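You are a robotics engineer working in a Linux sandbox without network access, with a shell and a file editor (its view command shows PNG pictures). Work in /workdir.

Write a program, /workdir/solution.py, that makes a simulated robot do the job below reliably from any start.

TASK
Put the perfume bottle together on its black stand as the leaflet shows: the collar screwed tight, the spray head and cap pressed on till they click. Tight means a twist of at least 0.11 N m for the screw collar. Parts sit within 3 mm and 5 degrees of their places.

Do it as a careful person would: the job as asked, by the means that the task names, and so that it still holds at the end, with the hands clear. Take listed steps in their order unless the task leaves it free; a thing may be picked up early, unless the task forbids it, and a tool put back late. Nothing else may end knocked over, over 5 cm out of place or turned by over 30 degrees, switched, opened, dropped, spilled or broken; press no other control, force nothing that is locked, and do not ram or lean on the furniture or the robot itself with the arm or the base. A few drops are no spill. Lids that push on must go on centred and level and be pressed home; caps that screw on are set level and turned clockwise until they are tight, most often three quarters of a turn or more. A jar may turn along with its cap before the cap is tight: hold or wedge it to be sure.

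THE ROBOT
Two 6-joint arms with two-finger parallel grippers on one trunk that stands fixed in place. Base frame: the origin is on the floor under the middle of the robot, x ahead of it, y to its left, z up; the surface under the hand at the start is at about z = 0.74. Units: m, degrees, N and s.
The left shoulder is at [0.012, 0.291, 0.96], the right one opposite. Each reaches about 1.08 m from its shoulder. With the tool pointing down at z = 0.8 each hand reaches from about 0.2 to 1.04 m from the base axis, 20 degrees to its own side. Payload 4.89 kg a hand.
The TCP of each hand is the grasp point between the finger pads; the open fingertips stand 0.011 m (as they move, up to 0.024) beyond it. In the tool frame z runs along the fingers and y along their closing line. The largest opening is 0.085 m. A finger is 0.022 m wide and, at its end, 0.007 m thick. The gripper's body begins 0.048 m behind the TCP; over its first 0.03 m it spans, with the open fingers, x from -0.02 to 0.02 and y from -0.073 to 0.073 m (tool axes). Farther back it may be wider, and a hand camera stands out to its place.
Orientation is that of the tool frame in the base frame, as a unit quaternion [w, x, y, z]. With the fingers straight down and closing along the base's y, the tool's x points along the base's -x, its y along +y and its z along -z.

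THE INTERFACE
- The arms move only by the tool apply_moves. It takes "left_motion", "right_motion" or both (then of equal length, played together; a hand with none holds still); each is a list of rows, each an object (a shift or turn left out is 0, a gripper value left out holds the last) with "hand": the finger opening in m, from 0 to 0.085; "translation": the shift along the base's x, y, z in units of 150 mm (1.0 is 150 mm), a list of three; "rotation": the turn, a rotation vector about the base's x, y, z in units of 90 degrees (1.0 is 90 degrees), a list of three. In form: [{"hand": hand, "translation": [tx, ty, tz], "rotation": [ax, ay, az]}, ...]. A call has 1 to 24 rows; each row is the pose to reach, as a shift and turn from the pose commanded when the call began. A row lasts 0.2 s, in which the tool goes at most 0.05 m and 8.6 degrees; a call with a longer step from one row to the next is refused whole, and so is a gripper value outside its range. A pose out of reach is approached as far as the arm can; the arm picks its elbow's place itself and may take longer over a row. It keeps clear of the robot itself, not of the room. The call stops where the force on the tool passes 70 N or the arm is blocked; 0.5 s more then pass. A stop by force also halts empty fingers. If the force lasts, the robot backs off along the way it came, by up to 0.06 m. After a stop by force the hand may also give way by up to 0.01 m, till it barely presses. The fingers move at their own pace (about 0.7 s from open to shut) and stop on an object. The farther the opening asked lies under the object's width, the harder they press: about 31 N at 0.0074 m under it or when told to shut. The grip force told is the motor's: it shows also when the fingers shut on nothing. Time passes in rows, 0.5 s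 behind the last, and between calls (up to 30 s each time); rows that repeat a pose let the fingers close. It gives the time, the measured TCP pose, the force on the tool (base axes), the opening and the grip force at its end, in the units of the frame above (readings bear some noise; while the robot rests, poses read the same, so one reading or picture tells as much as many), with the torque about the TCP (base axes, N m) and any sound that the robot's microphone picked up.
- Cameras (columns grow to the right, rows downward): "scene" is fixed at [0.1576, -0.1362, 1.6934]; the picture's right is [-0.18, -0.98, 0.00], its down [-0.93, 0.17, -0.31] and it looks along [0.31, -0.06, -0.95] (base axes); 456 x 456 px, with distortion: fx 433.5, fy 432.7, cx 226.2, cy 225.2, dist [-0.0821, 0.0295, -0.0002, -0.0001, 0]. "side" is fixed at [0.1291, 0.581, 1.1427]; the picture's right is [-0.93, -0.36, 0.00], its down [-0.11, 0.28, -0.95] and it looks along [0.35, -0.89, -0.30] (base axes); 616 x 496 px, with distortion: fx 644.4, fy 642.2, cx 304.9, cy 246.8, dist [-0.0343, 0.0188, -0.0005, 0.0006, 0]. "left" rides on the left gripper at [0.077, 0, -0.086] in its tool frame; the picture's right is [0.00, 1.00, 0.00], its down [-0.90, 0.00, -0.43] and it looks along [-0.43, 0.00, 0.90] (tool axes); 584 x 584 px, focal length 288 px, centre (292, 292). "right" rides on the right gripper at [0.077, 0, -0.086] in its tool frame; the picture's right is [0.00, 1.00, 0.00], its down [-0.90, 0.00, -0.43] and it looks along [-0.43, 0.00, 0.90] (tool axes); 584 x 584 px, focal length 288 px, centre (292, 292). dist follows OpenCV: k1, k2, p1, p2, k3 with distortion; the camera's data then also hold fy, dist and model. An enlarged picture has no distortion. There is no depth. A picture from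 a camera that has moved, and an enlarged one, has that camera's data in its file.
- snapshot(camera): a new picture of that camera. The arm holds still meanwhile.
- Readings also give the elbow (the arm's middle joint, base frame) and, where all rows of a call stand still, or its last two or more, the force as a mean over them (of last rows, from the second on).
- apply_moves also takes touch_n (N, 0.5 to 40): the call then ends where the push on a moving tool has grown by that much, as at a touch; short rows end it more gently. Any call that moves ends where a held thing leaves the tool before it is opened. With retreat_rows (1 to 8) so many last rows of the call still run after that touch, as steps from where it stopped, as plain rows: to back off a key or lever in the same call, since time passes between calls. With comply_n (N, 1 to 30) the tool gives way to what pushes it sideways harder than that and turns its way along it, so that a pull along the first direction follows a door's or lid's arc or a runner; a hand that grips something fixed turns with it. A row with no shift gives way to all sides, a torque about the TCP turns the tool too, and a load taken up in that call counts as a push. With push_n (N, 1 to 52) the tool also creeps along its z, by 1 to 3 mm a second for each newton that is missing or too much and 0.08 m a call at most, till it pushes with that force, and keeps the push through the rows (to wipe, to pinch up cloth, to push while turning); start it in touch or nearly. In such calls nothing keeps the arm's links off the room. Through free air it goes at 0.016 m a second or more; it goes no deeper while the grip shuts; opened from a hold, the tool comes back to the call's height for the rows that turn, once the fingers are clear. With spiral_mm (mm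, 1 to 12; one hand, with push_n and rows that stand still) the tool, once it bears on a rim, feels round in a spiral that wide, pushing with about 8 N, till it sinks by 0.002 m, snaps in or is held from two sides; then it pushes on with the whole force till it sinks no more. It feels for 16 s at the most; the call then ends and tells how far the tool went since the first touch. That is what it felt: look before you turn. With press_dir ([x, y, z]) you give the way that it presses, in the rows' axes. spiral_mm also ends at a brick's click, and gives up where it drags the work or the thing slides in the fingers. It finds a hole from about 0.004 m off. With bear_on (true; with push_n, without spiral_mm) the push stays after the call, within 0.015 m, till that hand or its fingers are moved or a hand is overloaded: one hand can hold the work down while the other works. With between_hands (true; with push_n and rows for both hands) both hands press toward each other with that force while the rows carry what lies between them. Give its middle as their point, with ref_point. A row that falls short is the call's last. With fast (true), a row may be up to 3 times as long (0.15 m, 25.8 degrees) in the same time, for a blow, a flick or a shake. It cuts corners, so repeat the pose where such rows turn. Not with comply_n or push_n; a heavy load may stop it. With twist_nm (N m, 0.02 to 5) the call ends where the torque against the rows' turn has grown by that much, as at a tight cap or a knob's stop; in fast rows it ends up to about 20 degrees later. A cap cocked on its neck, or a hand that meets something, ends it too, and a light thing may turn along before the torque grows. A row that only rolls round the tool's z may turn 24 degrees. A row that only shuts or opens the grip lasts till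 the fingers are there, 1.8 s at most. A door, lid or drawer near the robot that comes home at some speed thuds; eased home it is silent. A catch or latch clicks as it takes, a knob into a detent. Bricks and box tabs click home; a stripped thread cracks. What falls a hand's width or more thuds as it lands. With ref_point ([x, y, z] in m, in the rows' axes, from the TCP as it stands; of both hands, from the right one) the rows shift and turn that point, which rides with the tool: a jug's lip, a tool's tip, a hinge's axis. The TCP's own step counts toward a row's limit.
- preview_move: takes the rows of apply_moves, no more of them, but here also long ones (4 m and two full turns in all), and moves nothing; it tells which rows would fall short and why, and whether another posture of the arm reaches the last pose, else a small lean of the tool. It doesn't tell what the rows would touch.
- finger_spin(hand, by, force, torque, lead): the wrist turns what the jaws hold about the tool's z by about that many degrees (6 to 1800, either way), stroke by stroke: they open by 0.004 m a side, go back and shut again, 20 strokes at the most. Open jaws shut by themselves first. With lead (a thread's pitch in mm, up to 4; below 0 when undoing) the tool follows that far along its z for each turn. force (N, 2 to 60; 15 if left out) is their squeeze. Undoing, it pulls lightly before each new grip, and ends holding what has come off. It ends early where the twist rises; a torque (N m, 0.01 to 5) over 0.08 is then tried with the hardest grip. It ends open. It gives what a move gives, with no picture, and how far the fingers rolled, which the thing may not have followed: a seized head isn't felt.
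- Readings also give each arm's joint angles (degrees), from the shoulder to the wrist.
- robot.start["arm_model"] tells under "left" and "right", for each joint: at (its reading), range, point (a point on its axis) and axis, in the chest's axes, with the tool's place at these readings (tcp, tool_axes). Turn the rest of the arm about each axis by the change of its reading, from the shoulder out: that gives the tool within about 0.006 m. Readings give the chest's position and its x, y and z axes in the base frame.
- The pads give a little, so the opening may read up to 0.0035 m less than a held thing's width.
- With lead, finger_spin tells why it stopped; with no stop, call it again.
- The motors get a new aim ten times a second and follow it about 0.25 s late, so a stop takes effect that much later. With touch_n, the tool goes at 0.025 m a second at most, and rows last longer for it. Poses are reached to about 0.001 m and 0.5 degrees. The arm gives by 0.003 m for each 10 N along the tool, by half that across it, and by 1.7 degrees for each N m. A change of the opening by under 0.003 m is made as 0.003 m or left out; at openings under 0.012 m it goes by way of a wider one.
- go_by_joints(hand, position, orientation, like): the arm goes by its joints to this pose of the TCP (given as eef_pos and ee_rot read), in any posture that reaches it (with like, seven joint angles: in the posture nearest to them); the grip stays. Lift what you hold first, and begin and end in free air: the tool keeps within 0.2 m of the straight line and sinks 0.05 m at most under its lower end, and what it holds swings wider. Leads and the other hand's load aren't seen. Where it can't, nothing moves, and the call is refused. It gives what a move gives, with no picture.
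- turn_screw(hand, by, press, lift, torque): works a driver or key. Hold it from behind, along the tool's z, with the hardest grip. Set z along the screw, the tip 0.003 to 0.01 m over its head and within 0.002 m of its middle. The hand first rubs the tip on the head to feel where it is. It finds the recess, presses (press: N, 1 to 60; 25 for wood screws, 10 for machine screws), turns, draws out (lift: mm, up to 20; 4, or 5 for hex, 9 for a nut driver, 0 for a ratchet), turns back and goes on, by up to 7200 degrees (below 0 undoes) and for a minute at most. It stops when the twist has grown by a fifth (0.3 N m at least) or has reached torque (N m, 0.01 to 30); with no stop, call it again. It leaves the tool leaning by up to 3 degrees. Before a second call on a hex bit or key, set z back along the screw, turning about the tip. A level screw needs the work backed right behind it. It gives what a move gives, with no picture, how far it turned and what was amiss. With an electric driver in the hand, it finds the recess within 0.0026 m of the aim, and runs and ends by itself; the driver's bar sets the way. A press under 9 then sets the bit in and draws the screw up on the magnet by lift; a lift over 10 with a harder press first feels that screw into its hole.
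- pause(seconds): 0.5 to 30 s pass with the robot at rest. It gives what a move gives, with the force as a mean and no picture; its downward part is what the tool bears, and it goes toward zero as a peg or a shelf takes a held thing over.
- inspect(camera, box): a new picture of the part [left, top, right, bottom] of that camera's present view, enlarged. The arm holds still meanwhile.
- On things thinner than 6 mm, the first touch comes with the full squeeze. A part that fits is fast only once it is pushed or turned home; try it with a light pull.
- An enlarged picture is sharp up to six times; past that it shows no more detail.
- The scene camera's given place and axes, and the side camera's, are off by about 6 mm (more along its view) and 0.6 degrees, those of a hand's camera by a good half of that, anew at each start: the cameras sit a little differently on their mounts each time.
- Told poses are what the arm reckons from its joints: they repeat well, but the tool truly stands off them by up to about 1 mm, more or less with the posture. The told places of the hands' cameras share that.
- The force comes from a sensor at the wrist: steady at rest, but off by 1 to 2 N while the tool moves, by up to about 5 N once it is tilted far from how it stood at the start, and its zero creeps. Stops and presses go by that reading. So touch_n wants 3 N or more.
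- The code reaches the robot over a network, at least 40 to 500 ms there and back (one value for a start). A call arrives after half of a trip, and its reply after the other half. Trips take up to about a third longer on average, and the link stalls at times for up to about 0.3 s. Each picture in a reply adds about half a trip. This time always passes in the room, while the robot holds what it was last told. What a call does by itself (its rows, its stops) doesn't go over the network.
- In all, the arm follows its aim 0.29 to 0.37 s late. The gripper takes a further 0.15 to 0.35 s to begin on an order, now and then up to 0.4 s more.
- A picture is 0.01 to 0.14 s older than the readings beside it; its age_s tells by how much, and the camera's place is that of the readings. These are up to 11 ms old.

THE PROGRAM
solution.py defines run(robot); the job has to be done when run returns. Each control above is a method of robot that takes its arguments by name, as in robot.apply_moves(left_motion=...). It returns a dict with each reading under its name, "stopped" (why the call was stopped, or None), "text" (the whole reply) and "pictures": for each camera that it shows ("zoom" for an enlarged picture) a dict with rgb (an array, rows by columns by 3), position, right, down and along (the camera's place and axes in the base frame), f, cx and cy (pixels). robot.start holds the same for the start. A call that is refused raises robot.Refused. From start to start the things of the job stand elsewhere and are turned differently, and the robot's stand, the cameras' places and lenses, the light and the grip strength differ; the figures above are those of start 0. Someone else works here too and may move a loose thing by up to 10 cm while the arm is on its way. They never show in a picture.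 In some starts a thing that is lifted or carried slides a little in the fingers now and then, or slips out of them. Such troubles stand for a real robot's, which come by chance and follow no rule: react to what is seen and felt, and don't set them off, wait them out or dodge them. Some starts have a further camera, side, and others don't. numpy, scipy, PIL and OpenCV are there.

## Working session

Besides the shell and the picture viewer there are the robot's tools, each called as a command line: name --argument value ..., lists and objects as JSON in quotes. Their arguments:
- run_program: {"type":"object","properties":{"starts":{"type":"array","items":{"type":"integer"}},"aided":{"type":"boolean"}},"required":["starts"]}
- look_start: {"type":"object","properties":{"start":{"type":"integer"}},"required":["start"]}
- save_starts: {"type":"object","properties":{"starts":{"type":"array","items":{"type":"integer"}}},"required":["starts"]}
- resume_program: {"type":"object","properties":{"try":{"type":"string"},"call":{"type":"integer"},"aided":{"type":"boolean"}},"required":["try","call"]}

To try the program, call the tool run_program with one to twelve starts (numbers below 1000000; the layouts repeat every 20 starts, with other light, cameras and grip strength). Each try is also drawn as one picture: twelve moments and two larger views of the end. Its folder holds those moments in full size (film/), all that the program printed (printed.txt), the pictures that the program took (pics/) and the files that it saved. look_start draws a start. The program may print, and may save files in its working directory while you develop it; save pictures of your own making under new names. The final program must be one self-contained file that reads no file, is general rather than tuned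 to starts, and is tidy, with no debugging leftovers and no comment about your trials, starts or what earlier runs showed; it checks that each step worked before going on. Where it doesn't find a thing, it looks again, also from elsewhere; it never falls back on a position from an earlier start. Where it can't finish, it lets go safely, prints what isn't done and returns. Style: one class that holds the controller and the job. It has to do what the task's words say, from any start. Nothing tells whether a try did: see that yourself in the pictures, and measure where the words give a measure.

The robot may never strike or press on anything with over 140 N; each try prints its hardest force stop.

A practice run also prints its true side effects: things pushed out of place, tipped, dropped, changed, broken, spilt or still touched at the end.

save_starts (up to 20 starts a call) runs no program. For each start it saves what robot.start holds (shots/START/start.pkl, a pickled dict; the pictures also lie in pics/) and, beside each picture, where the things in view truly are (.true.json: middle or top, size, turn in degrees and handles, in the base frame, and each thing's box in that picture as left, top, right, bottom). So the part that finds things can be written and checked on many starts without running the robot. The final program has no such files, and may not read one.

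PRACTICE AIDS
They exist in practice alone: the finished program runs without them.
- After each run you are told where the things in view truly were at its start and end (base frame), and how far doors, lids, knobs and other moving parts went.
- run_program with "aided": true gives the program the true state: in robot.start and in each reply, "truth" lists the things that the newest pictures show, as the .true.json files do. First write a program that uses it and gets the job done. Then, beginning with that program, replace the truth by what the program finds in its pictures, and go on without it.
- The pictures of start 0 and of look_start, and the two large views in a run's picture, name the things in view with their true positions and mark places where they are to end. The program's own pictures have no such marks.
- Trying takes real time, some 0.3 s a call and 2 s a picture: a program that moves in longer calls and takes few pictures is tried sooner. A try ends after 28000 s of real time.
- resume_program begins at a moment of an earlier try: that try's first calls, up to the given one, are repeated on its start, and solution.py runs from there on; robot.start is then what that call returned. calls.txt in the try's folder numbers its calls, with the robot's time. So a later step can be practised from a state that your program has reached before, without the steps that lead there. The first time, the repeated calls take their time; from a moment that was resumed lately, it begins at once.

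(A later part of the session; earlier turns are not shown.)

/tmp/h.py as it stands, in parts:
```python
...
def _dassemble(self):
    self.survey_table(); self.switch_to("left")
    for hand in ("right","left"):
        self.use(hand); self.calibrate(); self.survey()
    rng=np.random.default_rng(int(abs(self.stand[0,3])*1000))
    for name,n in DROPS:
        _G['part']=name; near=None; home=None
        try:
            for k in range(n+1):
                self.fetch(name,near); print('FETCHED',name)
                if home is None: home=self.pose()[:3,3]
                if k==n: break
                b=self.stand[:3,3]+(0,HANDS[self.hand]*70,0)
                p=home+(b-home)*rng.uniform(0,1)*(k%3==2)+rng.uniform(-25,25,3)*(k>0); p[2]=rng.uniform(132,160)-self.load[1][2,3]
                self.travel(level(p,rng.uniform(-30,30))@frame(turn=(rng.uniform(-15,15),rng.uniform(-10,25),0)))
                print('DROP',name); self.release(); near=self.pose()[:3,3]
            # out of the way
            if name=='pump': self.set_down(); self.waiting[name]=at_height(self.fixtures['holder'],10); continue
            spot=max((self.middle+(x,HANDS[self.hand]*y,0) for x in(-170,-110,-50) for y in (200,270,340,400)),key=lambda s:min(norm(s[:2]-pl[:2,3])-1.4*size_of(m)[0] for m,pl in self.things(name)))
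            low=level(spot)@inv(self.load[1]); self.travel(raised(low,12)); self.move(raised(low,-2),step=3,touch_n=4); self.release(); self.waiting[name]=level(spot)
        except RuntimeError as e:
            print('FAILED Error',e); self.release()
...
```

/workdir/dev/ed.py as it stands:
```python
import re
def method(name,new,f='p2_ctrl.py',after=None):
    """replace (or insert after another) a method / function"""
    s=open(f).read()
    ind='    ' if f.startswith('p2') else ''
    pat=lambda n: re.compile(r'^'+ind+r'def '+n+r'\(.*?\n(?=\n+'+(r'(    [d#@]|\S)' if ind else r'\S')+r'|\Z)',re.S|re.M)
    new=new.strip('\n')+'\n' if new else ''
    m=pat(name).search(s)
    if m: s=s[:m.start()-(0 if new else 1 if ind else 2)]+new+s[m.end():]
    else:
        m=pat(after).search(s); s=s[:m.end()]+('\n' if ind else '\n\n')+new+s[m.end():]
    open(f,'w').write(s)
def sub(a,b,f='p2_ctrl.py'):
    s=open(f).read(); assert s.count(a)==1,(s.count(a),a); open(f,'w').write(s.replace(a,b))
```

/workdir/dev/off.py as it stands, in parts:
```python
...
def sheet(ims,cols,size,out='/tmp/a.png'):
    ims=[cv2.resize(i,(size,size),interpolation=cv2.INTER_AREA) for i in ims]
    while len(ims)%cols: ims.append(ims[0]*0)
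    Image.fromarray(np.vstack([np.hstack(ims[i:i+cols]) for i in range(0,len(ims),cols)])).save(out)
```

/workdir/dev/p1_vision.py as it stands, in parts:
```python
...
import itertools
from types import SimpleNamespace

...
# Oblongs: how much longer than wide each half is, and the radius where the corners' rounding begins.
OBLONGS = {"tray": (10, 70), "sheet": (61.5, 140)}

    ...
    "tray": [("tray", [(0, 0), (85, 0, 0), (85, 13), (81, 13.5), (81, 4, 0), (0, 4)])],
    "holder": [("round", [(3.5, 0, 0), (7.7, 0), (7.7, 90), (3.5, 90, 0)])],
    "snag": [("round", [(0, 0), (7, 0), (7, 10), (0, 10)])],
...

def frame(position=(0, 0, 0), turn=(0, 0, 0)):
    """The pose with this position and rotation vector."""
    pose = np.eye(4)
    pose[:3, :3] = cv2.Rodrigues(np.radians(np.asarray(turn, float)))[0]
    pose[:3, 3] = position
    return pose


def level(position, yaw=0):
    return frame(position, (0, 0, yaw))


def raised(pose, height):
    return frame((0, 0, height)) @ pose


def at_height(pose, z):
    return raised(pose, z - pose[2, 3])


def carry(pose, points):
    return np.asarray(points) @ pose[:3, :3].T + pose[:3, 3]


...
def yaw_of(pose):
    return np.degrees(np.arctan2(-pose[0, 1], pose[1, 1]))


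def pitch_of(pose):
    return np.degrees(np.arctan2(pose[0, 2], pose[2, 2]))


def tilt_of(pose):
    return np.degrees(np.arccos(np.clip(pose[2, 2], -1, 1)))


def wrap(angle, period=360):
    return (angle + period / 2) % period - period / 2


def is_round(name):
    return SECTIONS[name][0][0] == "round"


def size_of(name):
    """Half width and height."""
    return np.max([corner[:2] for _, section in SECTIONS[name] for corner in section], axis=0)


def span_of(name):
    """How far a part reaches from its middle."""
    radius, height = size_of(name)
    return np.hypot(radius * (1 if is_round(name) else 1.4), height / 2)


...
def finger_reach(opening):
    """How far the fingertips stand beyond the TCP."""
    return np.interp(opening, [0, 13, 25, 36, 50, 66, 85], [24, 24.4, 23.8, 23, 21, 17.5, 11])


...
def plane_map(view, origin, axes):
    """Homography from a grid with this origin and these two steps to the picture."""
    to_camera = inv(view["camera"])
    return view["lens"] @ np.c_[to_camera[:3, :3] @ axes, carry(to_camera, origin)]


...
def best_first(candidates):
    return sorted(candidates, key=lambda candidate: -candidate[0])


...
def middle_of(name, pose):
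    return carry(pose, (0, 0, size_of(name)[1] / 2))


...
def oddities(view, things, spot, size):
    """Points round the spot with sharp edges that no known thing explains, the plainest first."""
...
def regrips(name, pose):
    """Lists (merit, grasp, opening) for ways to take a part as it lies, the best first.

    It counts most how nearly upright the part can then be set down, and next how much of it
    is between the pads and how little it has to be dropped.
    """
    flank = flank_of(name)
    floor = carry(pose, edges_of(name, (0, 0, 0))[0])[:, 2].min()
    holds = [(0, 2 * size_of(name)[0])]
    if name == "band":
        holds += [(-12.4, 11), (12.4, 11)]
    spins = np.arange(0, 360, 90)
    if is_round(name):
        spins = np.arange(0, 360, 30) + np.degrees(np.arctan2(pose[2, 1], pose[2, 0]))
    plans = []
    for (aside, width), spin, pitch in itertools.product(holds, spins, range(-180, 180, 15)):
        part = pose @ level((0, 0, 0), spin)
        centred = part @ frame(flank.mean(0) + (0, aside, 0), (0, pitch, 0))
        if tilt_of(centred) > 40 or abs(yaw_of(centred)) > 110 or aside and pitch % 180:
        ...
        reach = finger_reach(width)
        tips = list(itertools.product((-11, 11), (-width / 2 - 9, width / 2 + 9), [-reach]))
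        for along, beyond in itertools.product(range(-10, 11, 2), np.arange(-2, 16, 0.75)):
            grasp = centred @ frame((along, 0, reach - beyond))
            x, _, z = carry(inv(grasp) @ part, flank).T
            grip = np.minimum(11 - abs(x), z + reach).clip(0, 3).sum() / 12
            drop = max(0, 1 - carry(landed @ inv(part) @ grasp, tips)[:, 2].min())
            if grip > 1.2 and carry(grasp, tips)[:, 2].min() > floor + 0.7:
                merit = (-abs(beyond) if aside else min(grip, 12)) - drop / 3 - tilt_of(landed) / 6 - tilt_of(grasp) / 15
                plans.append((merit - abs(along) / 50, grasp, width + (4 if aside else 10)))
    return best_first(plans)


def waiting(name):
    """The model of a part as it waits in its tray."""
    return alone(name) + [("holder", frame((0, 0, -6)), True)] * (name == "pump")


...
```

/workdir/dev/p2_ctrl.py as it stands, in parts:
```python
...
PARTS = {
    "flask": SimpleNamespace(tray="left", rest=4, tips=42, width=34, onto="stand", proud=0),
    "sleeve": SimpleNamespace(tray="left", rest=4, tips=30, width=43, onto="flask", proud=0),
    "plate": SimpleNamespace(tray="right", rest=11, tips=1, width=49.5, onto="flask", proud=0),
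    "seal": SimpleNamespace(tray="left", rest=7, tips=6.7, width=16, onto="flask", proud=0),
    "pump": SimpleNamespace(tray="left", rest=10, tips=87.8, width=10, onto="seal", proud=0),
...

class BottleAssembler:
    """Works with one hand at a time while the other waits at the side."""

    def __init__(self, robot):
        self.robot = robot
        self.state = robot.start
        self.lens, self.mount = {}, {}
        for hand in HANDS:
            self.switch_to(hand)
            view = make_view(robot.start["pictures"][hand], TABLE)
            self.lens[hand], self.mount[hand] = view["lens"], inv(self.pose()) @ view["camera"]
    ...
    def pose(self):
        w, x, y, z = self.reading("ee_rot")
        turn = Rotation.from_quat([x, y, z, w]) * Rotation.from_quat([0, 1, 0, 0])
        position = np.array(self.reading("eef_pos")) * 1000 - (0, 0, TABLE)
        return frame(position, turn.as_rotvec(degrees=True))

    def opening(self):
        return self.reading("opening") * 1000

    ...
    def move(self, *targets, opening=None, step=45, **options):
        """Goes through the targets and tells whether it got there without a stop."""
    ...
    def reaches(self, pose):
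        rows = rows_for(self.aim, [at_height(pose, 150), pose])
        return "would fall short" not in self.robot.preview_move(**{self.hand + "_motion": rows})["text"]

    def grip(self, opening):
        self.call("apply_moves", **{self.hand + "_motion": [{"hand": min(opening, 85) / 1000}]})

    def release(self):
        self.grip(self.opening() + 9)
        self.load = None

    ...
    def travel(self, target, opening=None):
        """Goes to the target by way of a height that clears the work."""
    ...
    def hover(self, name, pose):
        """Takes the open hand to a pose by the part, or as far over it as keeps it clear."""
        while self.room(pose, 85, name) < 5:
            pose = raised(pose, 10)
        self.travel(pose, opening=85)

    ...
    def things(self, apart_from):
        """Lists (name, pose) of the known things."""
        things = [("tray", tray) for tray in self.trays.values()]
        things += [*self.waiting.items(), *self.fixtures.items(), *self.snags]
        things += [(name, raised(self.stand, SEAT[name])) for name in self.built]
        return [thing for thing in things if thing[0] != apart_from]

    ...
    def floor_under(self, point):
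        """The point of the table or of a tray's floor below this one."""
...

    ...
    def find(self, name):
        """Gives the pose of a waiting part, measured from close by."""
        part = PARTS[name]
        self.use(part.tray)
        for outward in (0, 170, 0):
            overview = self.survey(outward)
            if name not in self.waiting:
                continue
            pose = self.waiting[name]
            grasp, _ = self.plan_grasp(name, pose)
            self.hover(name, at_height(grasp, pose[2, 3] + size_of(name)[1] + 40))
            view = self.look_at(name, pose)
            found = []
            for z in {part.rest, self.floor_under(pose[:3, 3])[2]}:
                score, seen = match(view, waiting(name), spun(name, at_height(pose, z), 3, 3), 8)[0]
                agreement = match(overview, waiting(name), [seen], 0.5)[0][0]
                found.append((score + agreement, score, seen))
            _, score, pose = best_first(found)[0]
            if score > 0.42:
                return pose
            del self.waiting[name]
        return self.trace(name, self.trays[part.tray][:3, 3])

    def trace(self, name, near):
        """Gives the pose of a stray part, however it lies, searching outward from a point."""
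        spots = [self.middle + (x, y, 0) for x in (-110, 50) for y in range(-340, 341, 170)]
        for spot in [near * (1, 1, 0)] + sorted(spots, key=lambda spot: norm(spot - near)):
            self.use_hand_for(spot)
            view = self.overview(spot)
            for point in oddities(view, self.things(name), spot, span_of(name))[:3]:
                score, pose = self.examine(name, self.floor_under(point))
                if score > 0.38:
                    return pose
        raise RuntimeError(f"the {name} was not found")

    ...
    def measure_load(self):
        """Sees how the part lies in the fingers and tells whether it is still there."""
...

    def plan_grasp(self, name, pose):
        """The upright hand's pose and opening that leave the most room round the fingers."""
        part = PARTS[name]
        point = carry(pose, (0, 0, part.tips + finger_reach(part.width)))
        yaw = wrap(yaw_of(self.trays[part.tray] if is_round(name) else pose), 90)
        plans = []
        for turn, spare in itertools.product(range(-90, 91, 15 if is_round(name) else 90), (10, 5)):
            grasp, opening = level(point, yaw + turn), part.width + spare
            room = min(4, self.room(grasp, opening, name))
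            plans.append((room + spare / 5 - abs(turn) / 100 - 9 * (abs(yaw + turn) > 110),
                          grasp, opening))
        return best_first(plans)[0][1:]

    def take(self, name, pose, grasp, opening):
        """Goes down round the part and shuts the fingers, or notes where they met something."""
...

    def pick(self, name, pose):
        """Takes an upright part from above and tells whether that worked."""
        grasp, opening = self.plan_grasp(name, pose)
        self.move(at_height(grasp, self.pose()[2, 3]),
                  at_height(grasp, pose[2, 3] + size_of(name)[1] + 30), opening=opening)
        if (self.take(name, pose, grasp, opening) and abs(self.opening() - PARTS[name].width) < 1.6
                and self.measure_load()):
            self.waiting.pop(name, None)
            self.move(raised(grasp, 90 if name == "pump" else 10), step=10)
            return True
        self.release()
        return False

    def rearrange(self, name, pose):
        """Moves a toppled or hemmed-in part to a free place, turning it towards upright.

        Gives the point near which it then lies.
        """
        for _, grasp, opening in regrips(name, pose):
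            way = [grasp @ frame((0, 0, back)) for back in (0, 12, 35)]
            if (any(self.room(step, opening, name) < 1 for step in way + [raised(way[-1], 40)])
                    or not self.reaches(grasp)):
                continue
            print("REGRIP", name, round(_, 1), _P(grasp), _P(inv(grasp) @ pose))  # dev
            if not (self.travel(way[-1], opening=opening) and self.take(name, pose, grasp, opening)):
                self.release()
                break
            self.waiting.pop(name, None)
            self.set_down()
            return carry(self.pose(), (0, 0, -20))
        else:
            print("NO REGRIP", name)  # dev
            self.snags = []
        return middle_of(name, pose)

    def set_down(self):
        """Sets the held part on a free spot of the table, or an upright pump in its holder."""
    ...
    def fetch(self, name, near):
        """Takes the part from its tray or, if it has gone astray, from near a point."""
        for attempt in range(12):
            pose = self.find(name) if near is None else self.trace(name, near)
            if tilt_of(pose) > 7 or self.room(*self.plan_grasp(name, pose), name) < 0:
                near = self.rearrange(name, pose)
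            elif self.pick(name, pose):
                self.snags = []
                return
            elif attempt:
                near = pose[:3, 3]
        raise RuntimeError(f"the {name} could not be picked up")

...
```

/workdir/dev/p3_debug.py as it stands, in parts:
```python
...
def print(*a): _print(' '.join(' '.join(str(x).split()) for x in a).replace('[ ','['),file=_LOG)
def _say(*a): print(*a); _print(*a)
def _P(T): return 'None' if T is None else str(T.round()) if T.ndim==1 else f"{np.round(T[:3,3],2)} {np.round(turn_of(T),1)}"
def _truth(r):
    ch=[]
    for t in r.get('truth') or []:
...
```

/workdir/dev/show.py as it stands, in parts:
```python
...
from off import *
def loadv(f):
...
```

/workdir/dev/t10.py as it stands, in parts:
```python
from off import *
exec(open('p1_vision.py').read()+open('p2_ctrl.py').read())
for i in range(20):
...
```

run_program --starts '[1,12,18]' --aided true

```text
start 1: the program ran to its end; ended at 684 s after 223 calls; force stops 0; side effects: scent shoulder was dropped, not set down; picture: runs/022_start1/film.png
truly, at the start (base frame, m): perfume stand middle [0.528, -0.147, 0.75], turned -102.0 degrees; glass flask middle [0.522, 0.105, 0.788], turned -82.0 degrees; lacquer sleeve middle [0.599, 0.117, 0.774], turned -82.0 degrees; square shoulder plate middle [0.562, -0.285, 0.756], turned -87.0 degrees; neck seal middle [0.536, 0.011, 0.752], turned -82.0 degrees; pump with its dip tube middle [0.613, 0.023, 0.801], turned -82.0 degrees; neck band middle [0.453, -0.497, 0.743], turned -150.0 degrees; screw collar middle [0.479, -0.278, 0.754], turned -87.0 degrees; spray head middle [0.482, -0.332, 0.75], turned -87.0 degrees; round perfume cap middle [0.566, -0.371, 0.764],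 turned -87.0 degrees; trim tray middle [0.524, -0.325, 0.747], turned -87.0 degrees; bottle tray middle [0.566, 0.066, 0.787], turned -82.0 degrees; perfume leaflet middle [0.775, -0.156, 0.873], turned -96.0 degrees; blue lead middle [0.605, -0.752, 0.742]; blue plug middle [0.712, -0.724, 0.745], turned -94.0 degrees
truly, at the end (base frame, m): perfume stand middle [0.528, -0.147, 0.75], turned -102.0 degrees; glass flask middle [0.522, 0.105, 0.788], turned -82.0 degrees; lacquer sleeve middle [0.599, 0.117, 0.774], turned -82.0 degrees; square shoulder plate middle [0.366, -0.531, 0.745], turned 180.0 degrees; neck seal middle [0.536, 0.011, 0.752], turned -82.0 degrees; pump with its dip tube middle [0.613, 0.023, 0.801], turned -82.0 degrees; neck band middle [0.453, -0.497, 0.743], turned -150.0 degrees; screw collar middle [0.479, -0.277, 0.754], turned -88.0 degrees; spray head middle [0.482, -0.333, 0.75], turned -87.0 degrees; round perfume cap middle [0.566, -0.371, 0.764], turned -87.0 degrees; blue lead middle [0.605, -0.752, 0.742]; trim tray middle [0.524, -0.325, 0.747], turned -87.0 degrees; bottle tray middle [0.566, 0.066, 0.787], turned -82.0 degrees; blue plug middle [0.712, -0.724, 0.745], turned -94.0 degrees; blue plug middle [0.706, -0.792, 0.744], turned -94.0 degrees; lit mirror middle [0.836, -0.738, 0.845], turned -94.0 degrees
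calls 217 built 0

start 12: the program ran to its end; ended at 1205 s after 362 calls; force stops 0; side effects: scent shoulder was dropped, not set down; picture: runs/022_start12/film.png
truly, at the start (base frame, m): perfume stand middle [0.484, 0.005, 0.75], turned -115.0 degrees; glass flask middle [0.397, 0.275, 0.788], turned -90.0 degrees; lacquer sleeve middle [0.475, 0.275, 0.774], turned -90.0 degrees; square shoulder plate middle [0.47, -0.157, 0.756], turned -103.0 degrees; neck seal middle [0.398, 0.18, 0.752], turned -90.0 degrees; pump with its dip tube middle [0.476, 0.18, 0.801], turned -90.0 degrees; neck band middle [0.387, -0.242, 0.747], turned -33.0 degrees; screw collar middle [0.392, -0.127, 0.754], turned -103.0 degrees; spray head middle [0.38, -0.181, 0.75], turned -103.0 degrees; round perfume cap middle [0.451, -0.241, 0.764], turned -103.0 degrees; purple pyjama top middle [0.818, -0.382, 0.784], its own corners (two of the hem, then the upper outer ends) [[0.912, -0.373, 0.743], [0.808, -0.401, 0.742], [0.898, -0.253, 0.752], [0.887, -0.441, 0.741]], the middle of its top edge [0.708, -0.35, 0.744], 12% lying open; perfume leaflet middle [0.662, 0.028, 0.873], turned -90.0 degrees; trim tray middle [0.423, -0.185, 0.747], turned -103.0 degrees; bottle tray middle [0.436, 0.23, 0.787], turned -90.0 degrees; lit mirror middle [0.766, -0.571, 0.845], turned -90.0 degrees; blue plug middle [0.641, -0.566, 0.745], turned -90.0 degrees
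truly, at the end (base frame, m): perfume stand middle [0.484, 0.005, 0.75], turned -115.0 degrees; glass flask middle [0.397, 0.275, 0.788], turned -90.0 degrees; lacquer sleeve middle [0.475, 0.275, 0.774], turned -90.0 degrees; square shoulder plate middle [0.253, -0.311, 0.745], turned -173.0 degrees; neck seal middle [0.398, 0.18, 0.752], turned -90.0 degrees; pump with its dip tube middle [0.476, 0.18, 0.801], turned -90.0 degrees; neck band middle [0.387, -0.242, 0.747], turned -33.0 degrees; screw collar middle [0.392, -0.127, 0.754], turned -101.0 degrees; spray head middle [0.381, -0.181, 0.75], turned -107.0 degrees; round perfume cap middle [0.451, -0.241, 0.764], turned -103.0 degrees; trim tray middle [0.423, -0.185, 0.747], turned -103.0 degrees; bottle tray middle [0.436, 0.23, 0.787], turned -90.0 degrees; blue lead middle [0.536, -0.6, 0.742]; blue plug middle [0.641, -0.566, 0.745], turned -90.0 degrees; blue plug middle [0.64, -0.634, 0.744], turned -90.0 degrees
calls 342 built 0

start 18: the program ran to its end; ended at 1644 s after 440 calls; force stops 0; side effects: scent shoulder was dropped, not set down; picture: runs/022_start18/film.png
truly, at the start (base frame, m): perfume stand middle [0.407, 0.065, 0.75], turned -70.0 degrees; glass flask middle [0.401, 0.279, 0.788], turned -91.0 degrees; lacquer sleeve middle [0.479, 0.278, 0.774], turned -91.0 degrees; square shoulder plate middle [0.463, -0.143, 0.756], turned -86.0 degrees; neck seal middle [0.4, 0.184, 0.752], turned -91.0 degrees; pump with its dip tube middle [0.478, 0.183, 0.801], turned -91.0 degrees; neck band middle [0.417, -0.345, 0.743], turned -109.0 degrees; screw collar middle [0.38, -0.138, 0.754], turned -86.0 degrees; spray head middle [0.384, -0.192,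 0.75], turned -86.0 degrees; round perfume cap middle [0.469, -0.229, 0.764], turned -86.0 degrees; bottle tray middle [0.439, 0.233, 0.787], turned -91.0 degrees; purple pyjama top middle [0.814, -0.365, 0.784], its own corners (two of the hem, then the upper outer ends) [[0.908, -0.356, 0.743], [0.804, -0.384, 0.742], [0.894, -0.236, 0.752], [0.883, -0.424, 0.741]], the middle of its top edge [0.704, -0.334, 0.744], 12% lying open; perfume leaflet middle [0.65, 0.03, 0.873], turned -90.0 degrees; trim tray middle [0.426, -0.184, 0.747], turned -86.0 degrees; lit mirror middle [0.762, -0.555, 0.845], turned -90.0 degrees; blue plug middle [0.638, -0.55, 0.745], turned -90.0 degrees
truly, at the end (base frame, m): perfume stand middle [0.407, 0.065, 0.75], turned -70.0 degrees; glass flask middle [0.401, 0.279, 0.788], turned -91.0 degrees; lacquer sleeve middle [0.479, 0.278, 0.774], turned -91.0 degrees; square shoulder plate middle [0.461, -0.113, 0.745], turned 150.0 degrees; neck seal middle [0.4, 0.184, 0.752], turned -91.0 degrees; pump with its dip tube middle [0.478, 0.183, 0.801], turned -91.0 degrees; neck band middle [0.417, -0.345, 0.743], turned -109.0 degrees; screw collar middle [0.21, -0.05, 0.754], turned -91.0 degrees; spray head middle [0.204, -0.106, 0.75], turned -86.0 degrees; round perfume cap middle [0.289, -0.15, 0.764], turned -91.0 degrees; blue lead middle [0.533, -0.585, 0.742]; bottle tray middle [0.439, 0.233, 0.787], turned -91.0 degrees; blue plug middle [0.638, -0.55, 0.745], turned -90.0 degrees; blue plug middle [0.637, -0.618, 0.744], turned -90.0 degrees; trim tray middle [0.246, -0.102, 0.747], turned -90.0 degrees; lit mirror middle [0.762, -0.555, 0.845], turned -90.0 degrees
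calls 425 built 0
```

```bash
cd /workdir/dev; ./sm 022
```

```text
022_start1 217 cal0.69 cal0.74 FETCHED 
   DROP:plate#43 THUD#44 ex0.58/3 (true 5) FETCHED 
   DROP:plate#63 THUD#64 ex0.55/1 (true 3) slid:plate(x0.3 z0.4 r-2.6)#80 FETCHED 
   DROP:plate#83 THUD#84 ex0.21/101 ex0.63/25 (true 24) rearr:plate#113 ex0.66/1 (true 0) slid:plate(x-0.5 z-0.1 r1.9)#129 FETCHED 
   DROP:plate#132 THUD#133 ex0.62/7 (true 7) rearr:plate#153 ex0.65/1 (true 0) FETCHED 
   DROP:plate#172 THUD#173 ex0.58/91 (true 91) rearr:plate#193 ex0.67/0 (true 0) FETCHED Not done: flask, sleeve, plate, seal, pump, collar, band, head, cap.
022_start12 342 cal0.74 cal0.73 FETCHED 
   DROP:plate#43 THUD#44 ex0.64/7 (true 6) slid:plate(x3.0 z-0.6 r-5.8)#60 FETCHED 
   DROP:plate#63 THUD#64 ex0.61/151 (true 152) rearr:plate#84 ex0.24/98 ex0.25/82 ex0.55/90 (true 90) rearr:plate#122 ex0.57/2 (true 0) slid:plate(x-3.5 z0.9 r5.8)#138 FETCHED 
   DROP:plate#141 THUD#142 ex0.61/17 (true 16) [#159 stopped in row 5 (right hand): the held thing left the tool; the commanded pose is now the] rearr:plate#160 ex0.59/3 (true 0) FETCHED 
   DROP:plate#179 THUD#180 ex0.63/119 (true 119) rearr:plate#201 ex0.27/101 ex0.23/111 ex0.54/91 (true 90) rearr:plate#239 ex0.59/2 (true 0) FETCHED 
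   DROP:plate#258 THUD#259 ex0.69/165 (true 165) rearr:plate#280 ex0.24/82 ex0.25/82 ex0.56/90 (true 90) rearr:plate#318 ex0.61/2 (true 0) FETCHED [#337 out of reach] [#338 out of reach] THUD#339 Not done: flask, sleeve, plate, seal, pump, collar, band, head, cap.
022_start18 425 cal0.68 cal0.67 FETCHED 
   DROP:plate#43 THUD#44 ex0.77/162 (true 162) rearr:plate#65 ex0.60/90 (true 90) [#82 stopped in row 5 (right hand): the held thing left the tool; the commanded pose is now the] rearr:plate#83 ex0.64/90 (true 90) rearr:plate#103 ex0.63/3 (true 0) FETCHED 
   DROP:plate#122 THUD#123 ex0.74/11 (true 11) rearr:plate#143 ex0.71/13 (true 13) take:plate:False#157 rearr:plate#158 ex0.75/13 (true 13) take:plate:False#172 rearr:plate#173 ex0.25/57 ex0.71/13 (true 13) rearr:plate#202 ex0.25/92 ex0.69/1 (true 0) FETCHED 
   DROP:plate#230 THUD#231 ex0.27/81 ex0.27/63 ex0.68/1 (true 0) FETCHED 
   DROP:plate#268 THUD#269 ex0.63/1 (true 0) FETCHED 
   DROP:plate#288 THUD#289 ex0.58/2 (true 0) NO rearr:plate#300 ex0.63/3 (true 0) NO rearr:plate#311 ex0.63/2 (true 0) NO rearr:plate#322 ex0.63/3 (true 0) NO rearr:plate#333 ex0.60/3 (true 0) NO rearr:plate#344 ex0.63/3 (true 0) NO rearr:plate#355 ex0.63/3 (true 0) NO rearr:plate#366 ex0.63/3 (true 0) NO rearr:plate#377 ex0.62/2 (true 0) NO rearr:plate#388 ex0.64/3 (true 0) NO rearr:plate#399 ex0.61/3 (true 0) NO rearr:plate#410 ex0.63/2 (true 0) NO rearr:plate#421 FAILED Error the plate could not be picked up Not done: flask, sleeve, plate, seal, pump, collar, band, head, cap.
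```

```bash
cd /workdir/dev; ./lg 022_18 134 143 200 | grep -v match; echo ...; ./lg 022_18 193 202 200 | grep -v match; echo; ./lg 022_18 76 83 200 | grep -v match; echo; ./lg 022_12 153 160 200 | grep -v match
```

```text
#134 inspect right 
>> examine plate 0.74 mid[477. -120.6 15.7] tilt 11 
>> trace plate [478.01 -120.95 10.31] [14.9 -7.2 -169.8] true (477, -120, 4, 28, -81, 11)
REGRIP plate 6.5 [474.69 -123.36 32.15] [4. -11.4 -80.3] [-4. 0. -21.86] [0. 0. -90.]
#135 ap r n3 t423.0 [454.9 -131.1 156.4] [-0.1 -0.1 0.1] F [-0.3, -0.6, -0.7] Mz -0.03 o 85.3 0  
#136 ap r n14 t426.6 [468.4 -121.6 66.5] [9.3 -5.8 -80. ] F [-0.1, 0.4, 0.1] Mz -0.02 o 59.2 0  
#137 ap r n1 t428.8 [474.1 -123.2 31.8] [9.5 -5.6 -80.1] F [-3.0, -0.9, 1.8] Mz -0.02 o 59.6 2 touch_n=5 
TRUE plate(480,-120,4,28,-82,11) collar(382,-137,4,23,-86,0) head(386,-192,4,17,-86,0) cap(471,-229,4,44,-86,0) tray_r(428,-184,0,14,-86,0)
#138 ap r n1 t430.2 [474.2 -123.1 32.3] [9.5 -5.6 -80.3] F [0.0, 0.3, 1.6] Mz -0.09 o 55.5 11  
TRUE plate(480,-120,4,27,-82,10) collar(385,-142,4,23,-81,0) head(393,-197,4,17,-81,0) cap(481,-227,4,44,-81,0) tray_r(434,-185,0,14,-81,0)
#139 ap r n1 t436.1 [474.3 -123.2 32.7] [9.7 -5.5 -80.3] F [-0.5, -0.1, -0.2] Mz -0.09 o 55.5 41  
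TRUE plate(480,-120,4,27,-82,11)
>> take plate True 
#140 ap r n5 t438.1 [474.1 -123.2 153.8] [9.8 -5.2 -80.3] F [0.0, 0.5, -2.9] Mz -0.03 o 55.5 41  
TRUE plate(480,-120,126,149,-82,11) collar(385,-142,125,145,-81,1) head(393,-196,124,137,-81,1) cap(481,-226,124,164,-81,1) tray_r(434,-185,119,136,-81,1)
#141 ap r n9 t441.3 [304.1 -48.6 37.6] [0.6 0. -90.2] F [-2.4, -3.5, 13.9] Mz -0.04 o 50.0 40  
TRUE plate(305,-44,11,25,-90,4) collar(209,-50,4,23,-91,0) head(204,-106,4,17,-86,0) cap(289,-150,4,44,-91,0) tray_r(246,-102,0,14,-90,0)
#142 ap r n5 t442.5 [303.9 -48.5 37.7] [0.6 0. -90.2] F [-0.4, -0.3, 0.3] Mz -0.01 o 50.0 41 touch_n=4 stopped in row 2 (right hand): TOUCH
TRUE plate(304,-44,11,25,-90,4)
#143 ap r n1 t443.9 [304.5 -49.5 37.5] [0.1 -0.1 -90.2] F [-0.7, -0.4, -0.4] Mz -0.01 o 58.8 0  
TRUE plate(304,-44,4,29,-91,13)
>> set_down  None 
>> rearrange plate [305. -50. 18.] 
...
#193 inspect right 
>> examine plate 0.71 mid[304.1 -44.5 16.3] tilt 13 
>> trace plate [305.24 -44.99 10.97] [18.5 -8.2 -178.6] true (304, -44, 4, 29, -91, 13)
REGRIP plate 1.6 [305.5 -42.54 37.84] [-5.2 3.2 -0.5] [1.23 0. -26.95] [23.5 -0. -178.5]
#194 ap r n3 t669.6 [286.6 -36.6 156. ] [-0. -0.1 0.1] F [-0.5, -0.7, -1.4] Mz -0.02 o 84.8 0  
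#195 ap r n4 t671.3 [307.8 -39.6 72.8] [-5.2 3.1 -0.3] F [-0.5, -0.6, -0.6] Mz 0.01 o 58.8 0  
#196 ap r n1 t673.5 [305.1 -42.2 37.6] [-5.2 3.1 -0.3] F [-0.2, -0.3, -0.9] Mz 0.02 o 59.2 0 touch_n=5 
#197 ap r n1 t674.9 [305.1 -42.2 37.6] [-5.2 3.1 -0.3] F [-0.5, -0.3, -0.6] Mz 0.01 o 52.0 0  
#198 ap r n1 t677.1 [305.1 -42.2 37.7] [-5.2 3.1 -0.3] F [-0.5, -0.3, -0.8] Mz 0.01 o 49.6 40  
TRUE plate(304,-44,4,29,-90,13)
>> take plate True 
#199 ap r n5 t679.1 [305. -42.4 159.1] [-5.2 3.1 -0.3] F [-0.7, -0.2, -1.9] Mz -0.01 o 49.6 41  
TRUE plate(304,-44,125,150,-90,13)
#200 ap r n17 t683.4 [304.4 89.3 36. ] [0. 14.9 -89.9] F [-0.5, -0.4, -0.3] Mz -0.02 o 49.6 40  
TRUE plate(305,95,10,21,180,1)
#201 ap r n4 t685.2 [305. 89.7 26.2] [0. 14.9 -89.9] F [-0.2, -0.4, -0.2] Mz 0.0 o 49.6 41 touch_n=4 stopped in row 4 (right hand): TOUCH
TRUE plate(305,95,0,12,180,1)
#202 ap r n1 t686.8 [304.1 89.5 26.4] [0. 14.9 -89.9] F [-0.5, -0.5, -0.4] Mz -0.01 o 58.4 0  
TRUE plate(304,95,0,11,180,0)
>> set_down  None 
>> rearrange plate [304. 95. 7.] 

#76 inspect right 
>> examine plate 0.60 mid[304.7 -45.2 24.4] tilt 90 
>> trace plate [307.47 -50. 24.42] [-90.8 52.7 90.4] true (305, -45, 0, 50, 30, 90)
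REGRIP plate 6.0 [299.5 -36.04 35.87] [-15.9 -27.4 -58.8] [8.11 -0. -17.99] [90. -0. -155.9]
#77 ap r n3 t217.5 [300. -45. 156.2] [0.1 0. -0. ] F [-1.1, -0.5, -1.0] Mz -0.01 o 85.3 0  
#78 ap r n12 t220.8 [290.5 -20.3 65.8] [0. -30.3 -60.3] F [-0.6, 0.1, -1.3] Mz 0.03 o 59.2 0  
#79 ap r n1 t223.0 [299.6 -36.6 35.8] [-0.1 -30.2 -60.2] F [0.5, 0.4, -1.4] Mz -0.05 o 59.2 0 touch_n=5 
#80 ap r n1 t224.4 [299.6 -36.6 35.9] [-0. -30.2 -60.3] F [0.3, 0.7, -0.9] Mz -0.05 o 52.4 0  
#81 ap r n1 t226.4 [299.5 -36.6 36. ] [-0. -30.2 -60.3] F [0.4, 0.5, -0.9] Mz -0.05 o 49.6 40  
>> take plate True 
#82 ap r n5 t228.8 [299.3 -36.7 151.7] [-0.1 -30.2 -60.2] F [-0.5, 0.4, -1.0] Mz 0.0 o 38.8 0  stopped in row 5 (right hand): the held thing left the tool; the commanded pose is now the measured one
TRUE plate(253,-76,0,50,-52,90)
#83 ap r n1 t230.4 [299.4 -36.6 151.7] [-0. -30.2 -60.3] F [-0.3, 0.1, -0.8] Mz 0.0 o 47.6 0  
TRUE plate(253,-76,0,50,128,90)
>> set_down  None 
>> rearrange plate [304. -45. 134.] 

#153 inspect right 
>> examine plate 0.61 mid[478.4 -68.6 12.9] tilt 17 
>> trace plate [478.63 -70.24 7.65] [-14.1 14.5 107.4] true (479, -68, 0, 26, -162, 16)
REGRIP plate 7.9 [477.1 -62.41 26.05] [0. 4.3 108. ] [-7.23 0. -18.7 ] [0. 15. 0.]
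#154 ap r n3 t501.6 [466.6 -68.7 156. ] [0. -0.1 -0. ] F [0.7, 0.5, -1.5] Mz -0.03 o 84.8 0  
#155 ap r n19 t506.2 [478. -60. 60.8] [2.9 2.3 107.9] F [0.7, 0.9, -0.2] Mz -0.02 o 58.8 0  
#156 ap r n1 t508.3 [477. -62.7 26.2] [2.9 2.3 107.9] F [1.5, 0.3, -0.3] Mz -0.02 o 58.8 0 touch_n=5 
#157 ap r n1 t509.7 [477. -62.6 26.2] [2.9 2.3 107.9] F [1.5, 0.4, -0.4] Mz -0.01 o 52.0 0  
#158 ap r n1 t512.1 [476.9 -62.6 26.3] [2.9 2.3 107.9] F [1.3, 0.4, -0.3] Mz -0.01 o 49.6 35  
TRUE plate(478,-69,0,26,-162,16)
>> take plate True 
#159 ap r n5 t514.2 [476.6 -62.8 152.3] [2.9 2.3 107.9] F [1.1, 0.7, -1.3] Mz -0.03 o 37.6 1  stopped in row 5 (right hand): the held thing left the tool; the commanded pose is now the measured one
TRUE plate(475,-65,0,11,-174,0)
#160 ap r n1 t516.0 [476.6 -62.7 152. ] [2.9 2.3 107.9] F [1.3, 0.8, -1.6] Mz -0.03 o 47.2 0  
>> set_down  None 
>> rearrange plate [476. -64. 132.] 
```

```bash
cd /workdir/dev; ./lg 019_3 305 314 150 | grep -E "^#|REGRIP" | cut -c1-140; python - <<'EOF'
from show import *
v=loadv('/workdir/runs/019_start16/v077.pkl')
s,T=v['fits'][0][3],v['fits'][0][2]
# top view at z=11 in the plate's frame
H=plane_map(v,carry(T,(-40,-40,0)),T[:3,:2]/6)
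im=cv2.warpPerspective(v['rgb'],H,(480,480),flags=cv2.INTER_LINEAR|cv2.WARP_INVERSE_MAP)
for k in range(0,481,60): cv2.line(im,(k,0),(k,8),(255,255,0)); cv2.line(im,(0,k),(8,k),(255,255,0))
fs=sorted(glob.glob('/workdir/runs/019_start16/v*.pkl'))
vs=[loadv(f) for f in fs if 95<int(f[-7:-4])<130]
w=[x for x in vs if x['part']=='pump'][0]
sheet([np.uint8(255*(im/255)**.6),w['rgb']],2,480)
EOF
```

```text
#305 inspect right 
REGRIP band -0.3 [449.56 -355.71 31.09] [-0. -0. 64.9] [0. 12.4 -27.09] [-0. -0. -64.9]
#306 ap r n5 t928.9 [438.5 -350.7 163.6] [-0.1 0.1 7.6] F [1.5, 0.9, 0.1] Mz -0.02 o 85.1 0  
#307 ap r n12 t932.4 [449.2 -355.5 65.2] [0.1 0.1 65.1] F [2.1, 0.3, 0.6] Mz 0.01 o 15.7 0  
#308 ap r n1 t934.8 [449.9 -355.6 30.7] [-0. 0.2 65.1] F [2.0, 0.2, 0.8] Mz 0.02 o 15.4 0 touch_n=5 
#309 ap r n1 t936.5 [449.8 -355.5 30.7] [-0. 0.2 65.1] F [2.0, 0.6, 0.9] Mz 0.02 o 9.9 29  
#310 ap r n5 t938.6 [449.9 -355.5 166.4] [0.1 0.1 65.1] F [1.0, 0.3, 0.0] Mz 0.0 o 9.9 30  
#311 ap r n13 t942.3 [379.9 -177.6 166.4] [-0.2 0.2 -30.9] F [1.8, -0.1, 0.1] Mz 0.0 o 9.9 30  
#312 ap r n12 t945.8 [336.9 -68.5 37.2] [-0.1 0.1 -90. ] F [0.4, 0.1, 0.9] Mz 0.01 o 9.9 30  
#313 ap r n4 t947.8 [336.7 -68.5 26.8] [-0.1 0.1 -89.9] F [1.4, 0.9, 1.7] Mz 0.01 o 9.9 30 touch_n=4 stopped in row 4 (right hand): TOUCH
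#314 ap r n1 t949.4 [336.7 -68.5 26.8] [-0.1 0.1 -90. ] F [1.3, 0.8, 1.7] Mz 0.01 o 18.9 0  
```

View /tmp/a.png

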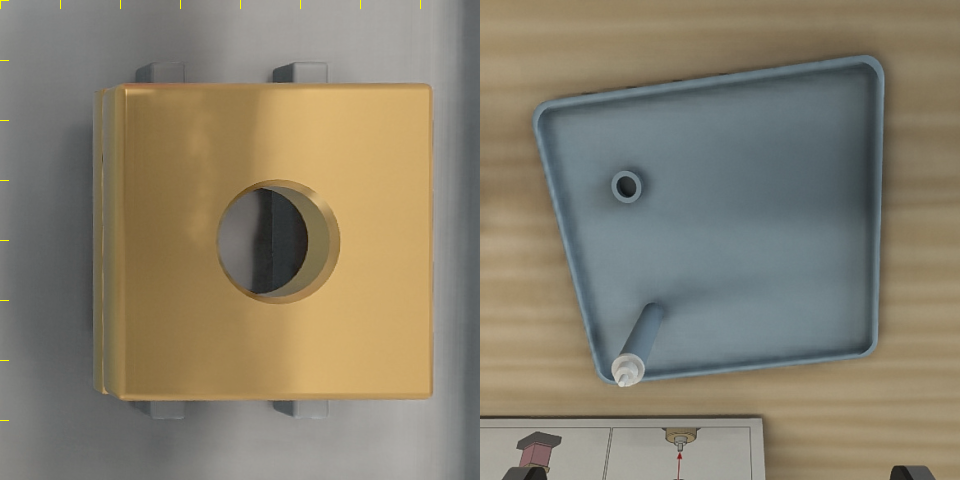

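```bash
cd /workdir/dev; cat > /tmp/e.py <<'EOF'
from ed import *
V='p1_vision.py'
sub('OBLONGS = {"tray": (10, 70), "sheet": (61.5, 140)}','OBLONGS = {"tray": (10, 70), "sheet": (61.5, 140), "rails": (15, 14)}',V)
sub('''    "holder": [("round"''','''    "rails": [("rails", [(0, 0), (15, 0), (15, 7), (0, 7)])],
    "ring": [("round", [(0, 0), (8, 0), (8, 9), (0, 9)])],
    "holder": [("round"''',V)
sub("holds += [(-12.4, 11), (12.4, 11)]","holds += [(-12.6, 10), (12.6, 10)]",V)
sub('''                merit = (-abs(beyond) if aside else min(grip, 12)) - drop / 3 - tilt_of(landed) / 6 - tilt_of(grasp) / 15
                plans.append((merit - abs(along) / 50, grasp, width + (4 if aside else 10)))
''','''                merit = ((-abs(beyond) if aside else min(grip, 12)) - drop / 3 - abs(along) / 50
                         - tilt_of(landed) / 6 - tilt_of(grasp) / 15)
                plans.append((merit, Grasp(grasp, width, width + (5 if aside else 10))))
''',V)
sub('''"""Lists (merit, grasp, opening) for ways''','''"""Lists (merit, grasp) for ways''',V)
sub('''

def frame(''','''
# The hand's pose, the part's width between the pads and the opening on the way in.
Grasp = namedtuple("Grasp", "pose width opening")


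def frame(''',V)
sub("from types import","from collections import namedtuple\nfrom types import",V)
method('plan_grasp','''
    def plan_grasp(self, name, pose):
        """The (room, grasp) from above that leaves the most room round the fingers."""
        part = PARTS[name]
        point = carry(pose, (0, 0, part.tips + finger_reach(part.width)))
        yaw = wrap(yaw_of(self.trays[part.tray] if is_round(name) else pose), 90)
        plans = []
        for turn, spare in itertools.product(range(-90, 91, 15 if is_round(name) else 90), (10, 5)):
            grasp = Grasp(level(point, yaw + turn), part.width, part.width + spare)
            room = min(4, self.room(grasp.pose, grasp.opening, name))
            merit = room + spare / 5 - abs(turn) / 100 - 9 * (abs(yaw + turn) > 110)
            plans.append((merit, room, grasp))
        return best_first(plans)[0][1:]
''')
sub('''            grasp, _ = self.plan_grasp(name, pose)
            self.hover(name, at_height(grasp, pose''','''            _, grasp = self.plan_grasp(name, pose)
            self.hover(name, at_height(grasp.pose, pose''')
method('take','''
    def take(self, name, pose, grasp):
        """Shuts the fingers round the part; if they meet something else, notes where."""
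        self.move(grasp.pose, touch_n=5)
        if self.pose()[2, 3] < grasp.pose[2, 3] + 1.5:
            if grasp.opening > grasp.width + 6:
                self.grip(grasp.width + 3)
            self.grip(0)
            if abs(self.opening() - grasp.width) < 1.6:
                held = inv(self.pose()) @ pose
                self.load = name, frame(held[:3, 3] * (1, 0, 1), (0, pitch_of(held), 0))
                self.load_width = self.opening()
                self.waiting.pop(name, None)
                return True
        tips = [(0, side * (grasp.width / 2 + 7), -finger_reach(grasp.width)) for side in (1, -1)]
        self.snags += [("snag", raised(level(tip), -8)) for tip in carry(self.pose(), tips)]
        self.grip(max(grasp.opening, self.opening() + 4))
        return False
''')
method('pick','''
    def pick(self, name, pose):
        """Takes an upright part from above and tells whether that worked."""
        part, (_, grasp) = PARTS[name], self.plan_grasp(name, pose)
        self.move(at_height(grasp.pose, self.pose()[2, 3]),
                  at_height(grasp.pose, pose[2, 3] + size_of(name)[1] + 30), opening=grasp.opening)
        if not self.take(name, pose, grasp):
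            return False
        if not self.measure_load():
            self.release()
            return False
        if name in RESTS and abs(pose[2, 3] - part.rest) < 0.5:
            place = level(self.floor_under(pose[:3, 3]), yaw_of(self.trays[part.tray]))
            self.fixtures.setdefault(RESTS[name], place)
        self.move(raised(grasp.pose, 90 if name == "pump" else 10), step=10)
        return True
''')
method('rearrange','''
    def rearrange(self, name, pose):
        """Moves a toppled or hemmed-in part to a free place, turning it towards upright.

        Gives the point near which it then lies.
        """
        for _, grasp in regrips(name, pose):
            way = [grasp.pose @ frame((0, 0, back)) for back in (0, 12, 35)]
            if (all(self.room(step, grasp.opening, name) > 1 for step in way + [raised(way[-1], 40)])
                    and self.reaches(grasp.pose)):
                break
        else:
            print("NO REGRIP", name)  # dev
            self.snags = []
            return middle_of(name, pose)
        print("REGRIP", name, round(_, 1), _P(grasp.pose), _P(inv(grasp.pose) @ pose))  # dev
        if self.travel(way[-1], opening=grasp.opening) and self.take(name, pose, grasp):
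            self.set_down()
        return carry(self.pose(), (0, 0, -20))
''')
sub("self.room(*self.plan_grasp(name, pose), name) < 0","self.plan_grasp(name, pose)[0] < 0")
sub('''

class BottleAssembler''','''
# What the trays have under some of the parts.
RESTS = {"plate": "rails", "seal": "ring"}


class BottleAssembler''')
sub('''            for point in oddities(view, self.things(name), spot, span_of(name))[:3]:
''','''            points = oddities(view, self.things(name), spot, span_of(name))[:4]
            for point in sorted(points, key=lambda point: norm((point - near)[:2])):
''')
EOF
PYTHONPATH=. python /tmp/e.py
sed -i 's/for x in(-170,-110,-50) for y/for x in(-120,-50) for y/' h_drop.py
(cat h_drop.py; echo 'DROPS=[("plate",1),("collar",1),("band",1),("head",1),("cap",1),("sleeve",1),("seal",1),("pump",1),("flask",1)]') > /tmp/h.py; ./mk dev /tmp/h.py
```

```text
1359 ../solution.py
```

run_program --starts '[2,7,10]' --aided true

```text
start 2: the program ran to its end; ended at 3637 s after 1246 calls; force stops 0; side effects: scent cap on the floor; picture: runs/023_start2/film.png
truly, at the start (base frame, m): perfume stand middle [0.579, -0.009, 0.75], turned -94.0 degrees; glass flask middle [0.563, 0.274, 0.788], turned -100.0 degrees; lacquer sleeve middle [0.64, 0.26, 0.774], turned -100.0 degrees; square shoulder plate middle [0.642, -0.129, 0.756], turned -88.0 degrees; neck seal middle [0.546, 0.18, 0.752], turned -100.0 degrees; pump with its dip tube middle [0.623, 0.166, 0.801], turned -100.0 degrees; neck band middle [0.545, -0.326, 0.743], turned -171.0 degrees; screw collar middle [0.56, -0.12, 0.754], turned -88.0 degrees; spray head middle [0.562, -0.175, 0.75], turned -88.0 degrees; round perfume cap middle [0.645, -0.215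, 0.764], turned -88.0 degrees; trim tray middle [0.604, -0.169, 0.747], turned -88.0 degrees; bottle tray middle [0.593, 0.223, 0.787], turned -100.0 degrees; perfume leaflet middle [0.815, 0.079, 0.873], turned -87.0 degrees; blue lead middle [0.715, -0.573, 0.742]
truly, at the end (base frame, m): perfume stand middle [0.579, -0.009, 0.75], turned -94.0 degrees; glass flask middle [0.558, 0.374, 0.784], turned 90.0 degrees; lacquer sleeve middle [0.488, 0.435, 0.77], turned -91.0 degrees; square shoulder plate middle [0.488, -0.365, 0.745], turned 0.0 degrees; neck seal middle [0.558, 0.435, 0.745], turned -97.0 degrees; pump with its dip tube middle [0.592, 0.244, 0.749], turned -15.0 degrees; neck band middle [0.488, -0.366, 0.754], turned 179.0 degrees; screw collar middle [0.488, -0.365, 0.761], turned 104.0 degrees; spray head middle [0.487, -0.306, 0.746], turned -19.0 degrees; round perfume cap middle [0.235, -0.298, 0.017], turned 64.0 degrees; blue lead middle [0.715, -0.573, 0.742]; trim tray middle [0.604, -0.169, 0.747], turned -88.0 degrees; bottle tray middle [0.593, 0.223, 0.787], turned -100.0 degrees; blue plug middle [0.818, -0.536, 0.745], turned -88.0 degrees; blue plug middle [0.819, -0.604, 0.744], turned -88.0 degrees
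calls 1221 built 0

start 7: the program ran to its end; ended at 5807 s after 3925 calls; force stops 0; side effects: scent cap on the floor; picture: runs/023_start7/film.png
truly, at the start (base frame, m): perfume stand middle [0.512, 0.025, 0.75], turned -114.0 degrees; glass flask middle [0.481, 0.294, 0.788], turned -83.0 degrees; lacquer sleeve middle [0.559, 0.303, 0.774], turned -83.0 degrees; square shoulder plate middle [0.566, -0.112, 0.756], turned -85.0 degrees; neck seal middle [0.492, 0.199, 0.752], turned -83.0 degrees; pump with its dip tube middle [0.57, 0.209, 0.801], turned -83.0 degrees; neck band middle [0.495, -0.212, 0.747], turned -85.0 degrees; screw collar middle [0.483, -0.108, 0.754], turned -85.0 degrees; spray head middle [0.488, -0.163, 0.75], turned -85.0 degrees; round perfume cap middle [0.574, -0.198, 0.764], turned -85.0 degrees; trim tray middle [0.529, -0.154, 0.747], turned -85.0 degrees; bottle tray middle [0.524, 0.253, 0.787], turned -83.0 degrees; perfume leaflet middle [0.759, 0.062, 0.873], turned -85.0 degrees; blue plug middle [0.784, -0.499, 0.745], turned -85.0 degrees; blue lead middle [0.683, -0.542, 0.742]; purple pyjama top middle [0.945, -0.3, 0.784], its own corners (two of the hem, then the upper outer ends) [[1.038, -0.284, 0.743], [0.936, -0.32, 0.742], [1.014, -0.164, 0.752], [1.019, -0.353, 0.741]], the middle of its top edge [0.832, -0.278, 0.744], 12% lying open
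truly, at the end (base frame, m): perfume stand middle [0.512, 0.025, 0.75], turned -114.0 degrees; glass flask middle [0.379, 0.122, 0.784], turned 150.0 degrees; lacquer sleeve middle [0.564, 0.323, 0.765], turned 88.0 degrees; square shoulder plate middle [0.402, -0.35, 0.745], turned -180.0 degrees; neck seal middle [0.492, 0.199, 0.752], turned 9.0 degrees; pump with its dip tube middle [0.57, 0.208, 0.801], turned -79.0 degrees; neck band middle [0.473, -0.29, 0.743], turned 49.0 degrees; screw collar middle [0.473, -0.349, 0.75], turned -139.0 degrees; spray head middle [0.403, -0.289, 0.746], turned -87.0 degrees; round perfume cap middle [-0.099, -0.241, 0.017], turned 142.0 degrees; bottle tray middle [0.524, 0.253, 0.787], turned -83.0 degrees; trim tray middle [0.53, -0.153, 0.747], turned -85.0 degrees; blue lead middle [0.683, -0.542, 0.742]; blue plug middle [0.784, -0.499, 0.745], turned -85.0 degrees; blue plug middle [0.789, -0.566, 0.744], turned -85.0 degrees
calls 1537 built 0

start 10: the program ran to its end; ended at 2598 s after 965 calls; force stops 1, the hardest at 87 N; side effects: none; picture: runs/023_start10/film.png
truly, at the start (base frame, m): perfume stand middle [0.586, -0.083, 0.75], turned -75.0 degrees; glass flask middle [0.513, 0.173, 0.788], turned -86.0 degrees; lacquer sleeve middle [0.591, 0.179, 0.774], turned -86.0 degrees; square shoulder plate middle [0.598, -0.234, 0.756], turned -98.0 degrees; neck seal middle [0.52, 0.078, 0.752], turned -86.0 degrees; pump with its dip tube middle [0.598, 0.084, 0.801], turned -86.0 degrees; neck band middle [0.531, -0.425, 0.743], turned -81.0 degrees; screw collar middle [0.518, -0.211, 0.754], turned -98.0 degrees; spray head middle [0.511, -0.265, 0.75], turned -98.0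 degrees; round perfume cap middle [0.587, -0.319, 0.764], turned -98.0 degrees; trim tray middle [0.553, -0.266, 0.747], turned -98.0 degrees; bottle tray middle [0.554, 0.131, 0.787], turned -86.0 degrees; perfume leaflet middle [0.778, -0.007, 0.873], turned -91.0 degrees; blue lead middle [0.639, -0.672, 0.742]; blue plug middle [0.744, -0.639, 0.745], turned -91.0 degrees; purple pyjama top middle [0.924, -0.458, 0.784], its own corners (two of the hem, then the upper outer ends) [[1.018, -0.452, 0.743], [0.913, -0.477, 0.742], [1.007, -0.331, 0.752], [0.992, -0.519, 0.741]], the middle of its top edge [0.815, -0.425, 0.744], 12% lying open
truly, at the end (base frame, m): perfume stand middle [0.586, -0.083, 0.75], turned -75.0 degrees; glass flask middle [0.434, 0.262, 0.784], turned 90.0 degrees; lacquer sleeve middle [0.467, 0.331, 0.77], turned 40.0 degrees; square shoulder plate middle [0.435, -0.479, 0.745], turned 90.0 degrees; neck seal middle [0.424, 0.221, 0.748], turned -163.0 degrees; pump with its dip tube middle [0.598, 0.075, 0.801], turned -96.0 degrees; neck band middle [0.504, -0.478, 0.743], turned 5.0 degrees; screw collar middle [0.507, -0.419, 0.75], turned -33.0 degrees; spray head middle [0.434, -0.349, 0.746], turned -50.0 degrees; round perfume cap middle [0.435, -0.419, 0.76], turned -13.0 degrees; blue lead middle [0.639, -0.672, 0.742]; bottle tray middle [0.554, 0.131, 0.787], turned -86.0 degrees; trim tray middle [0.554, -0.266, 0.747], turned -98.0 degrees; blue plug middle [0.744, -0.639, 0.745], turned -91.0 degrees; blue plug middle [0.742, -0.707, 0.744], turned -91.0 degrees; lit mirror middle [0.869, -0.647, 0.845], turned -91.0 degrees
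calls 933 built 0
```

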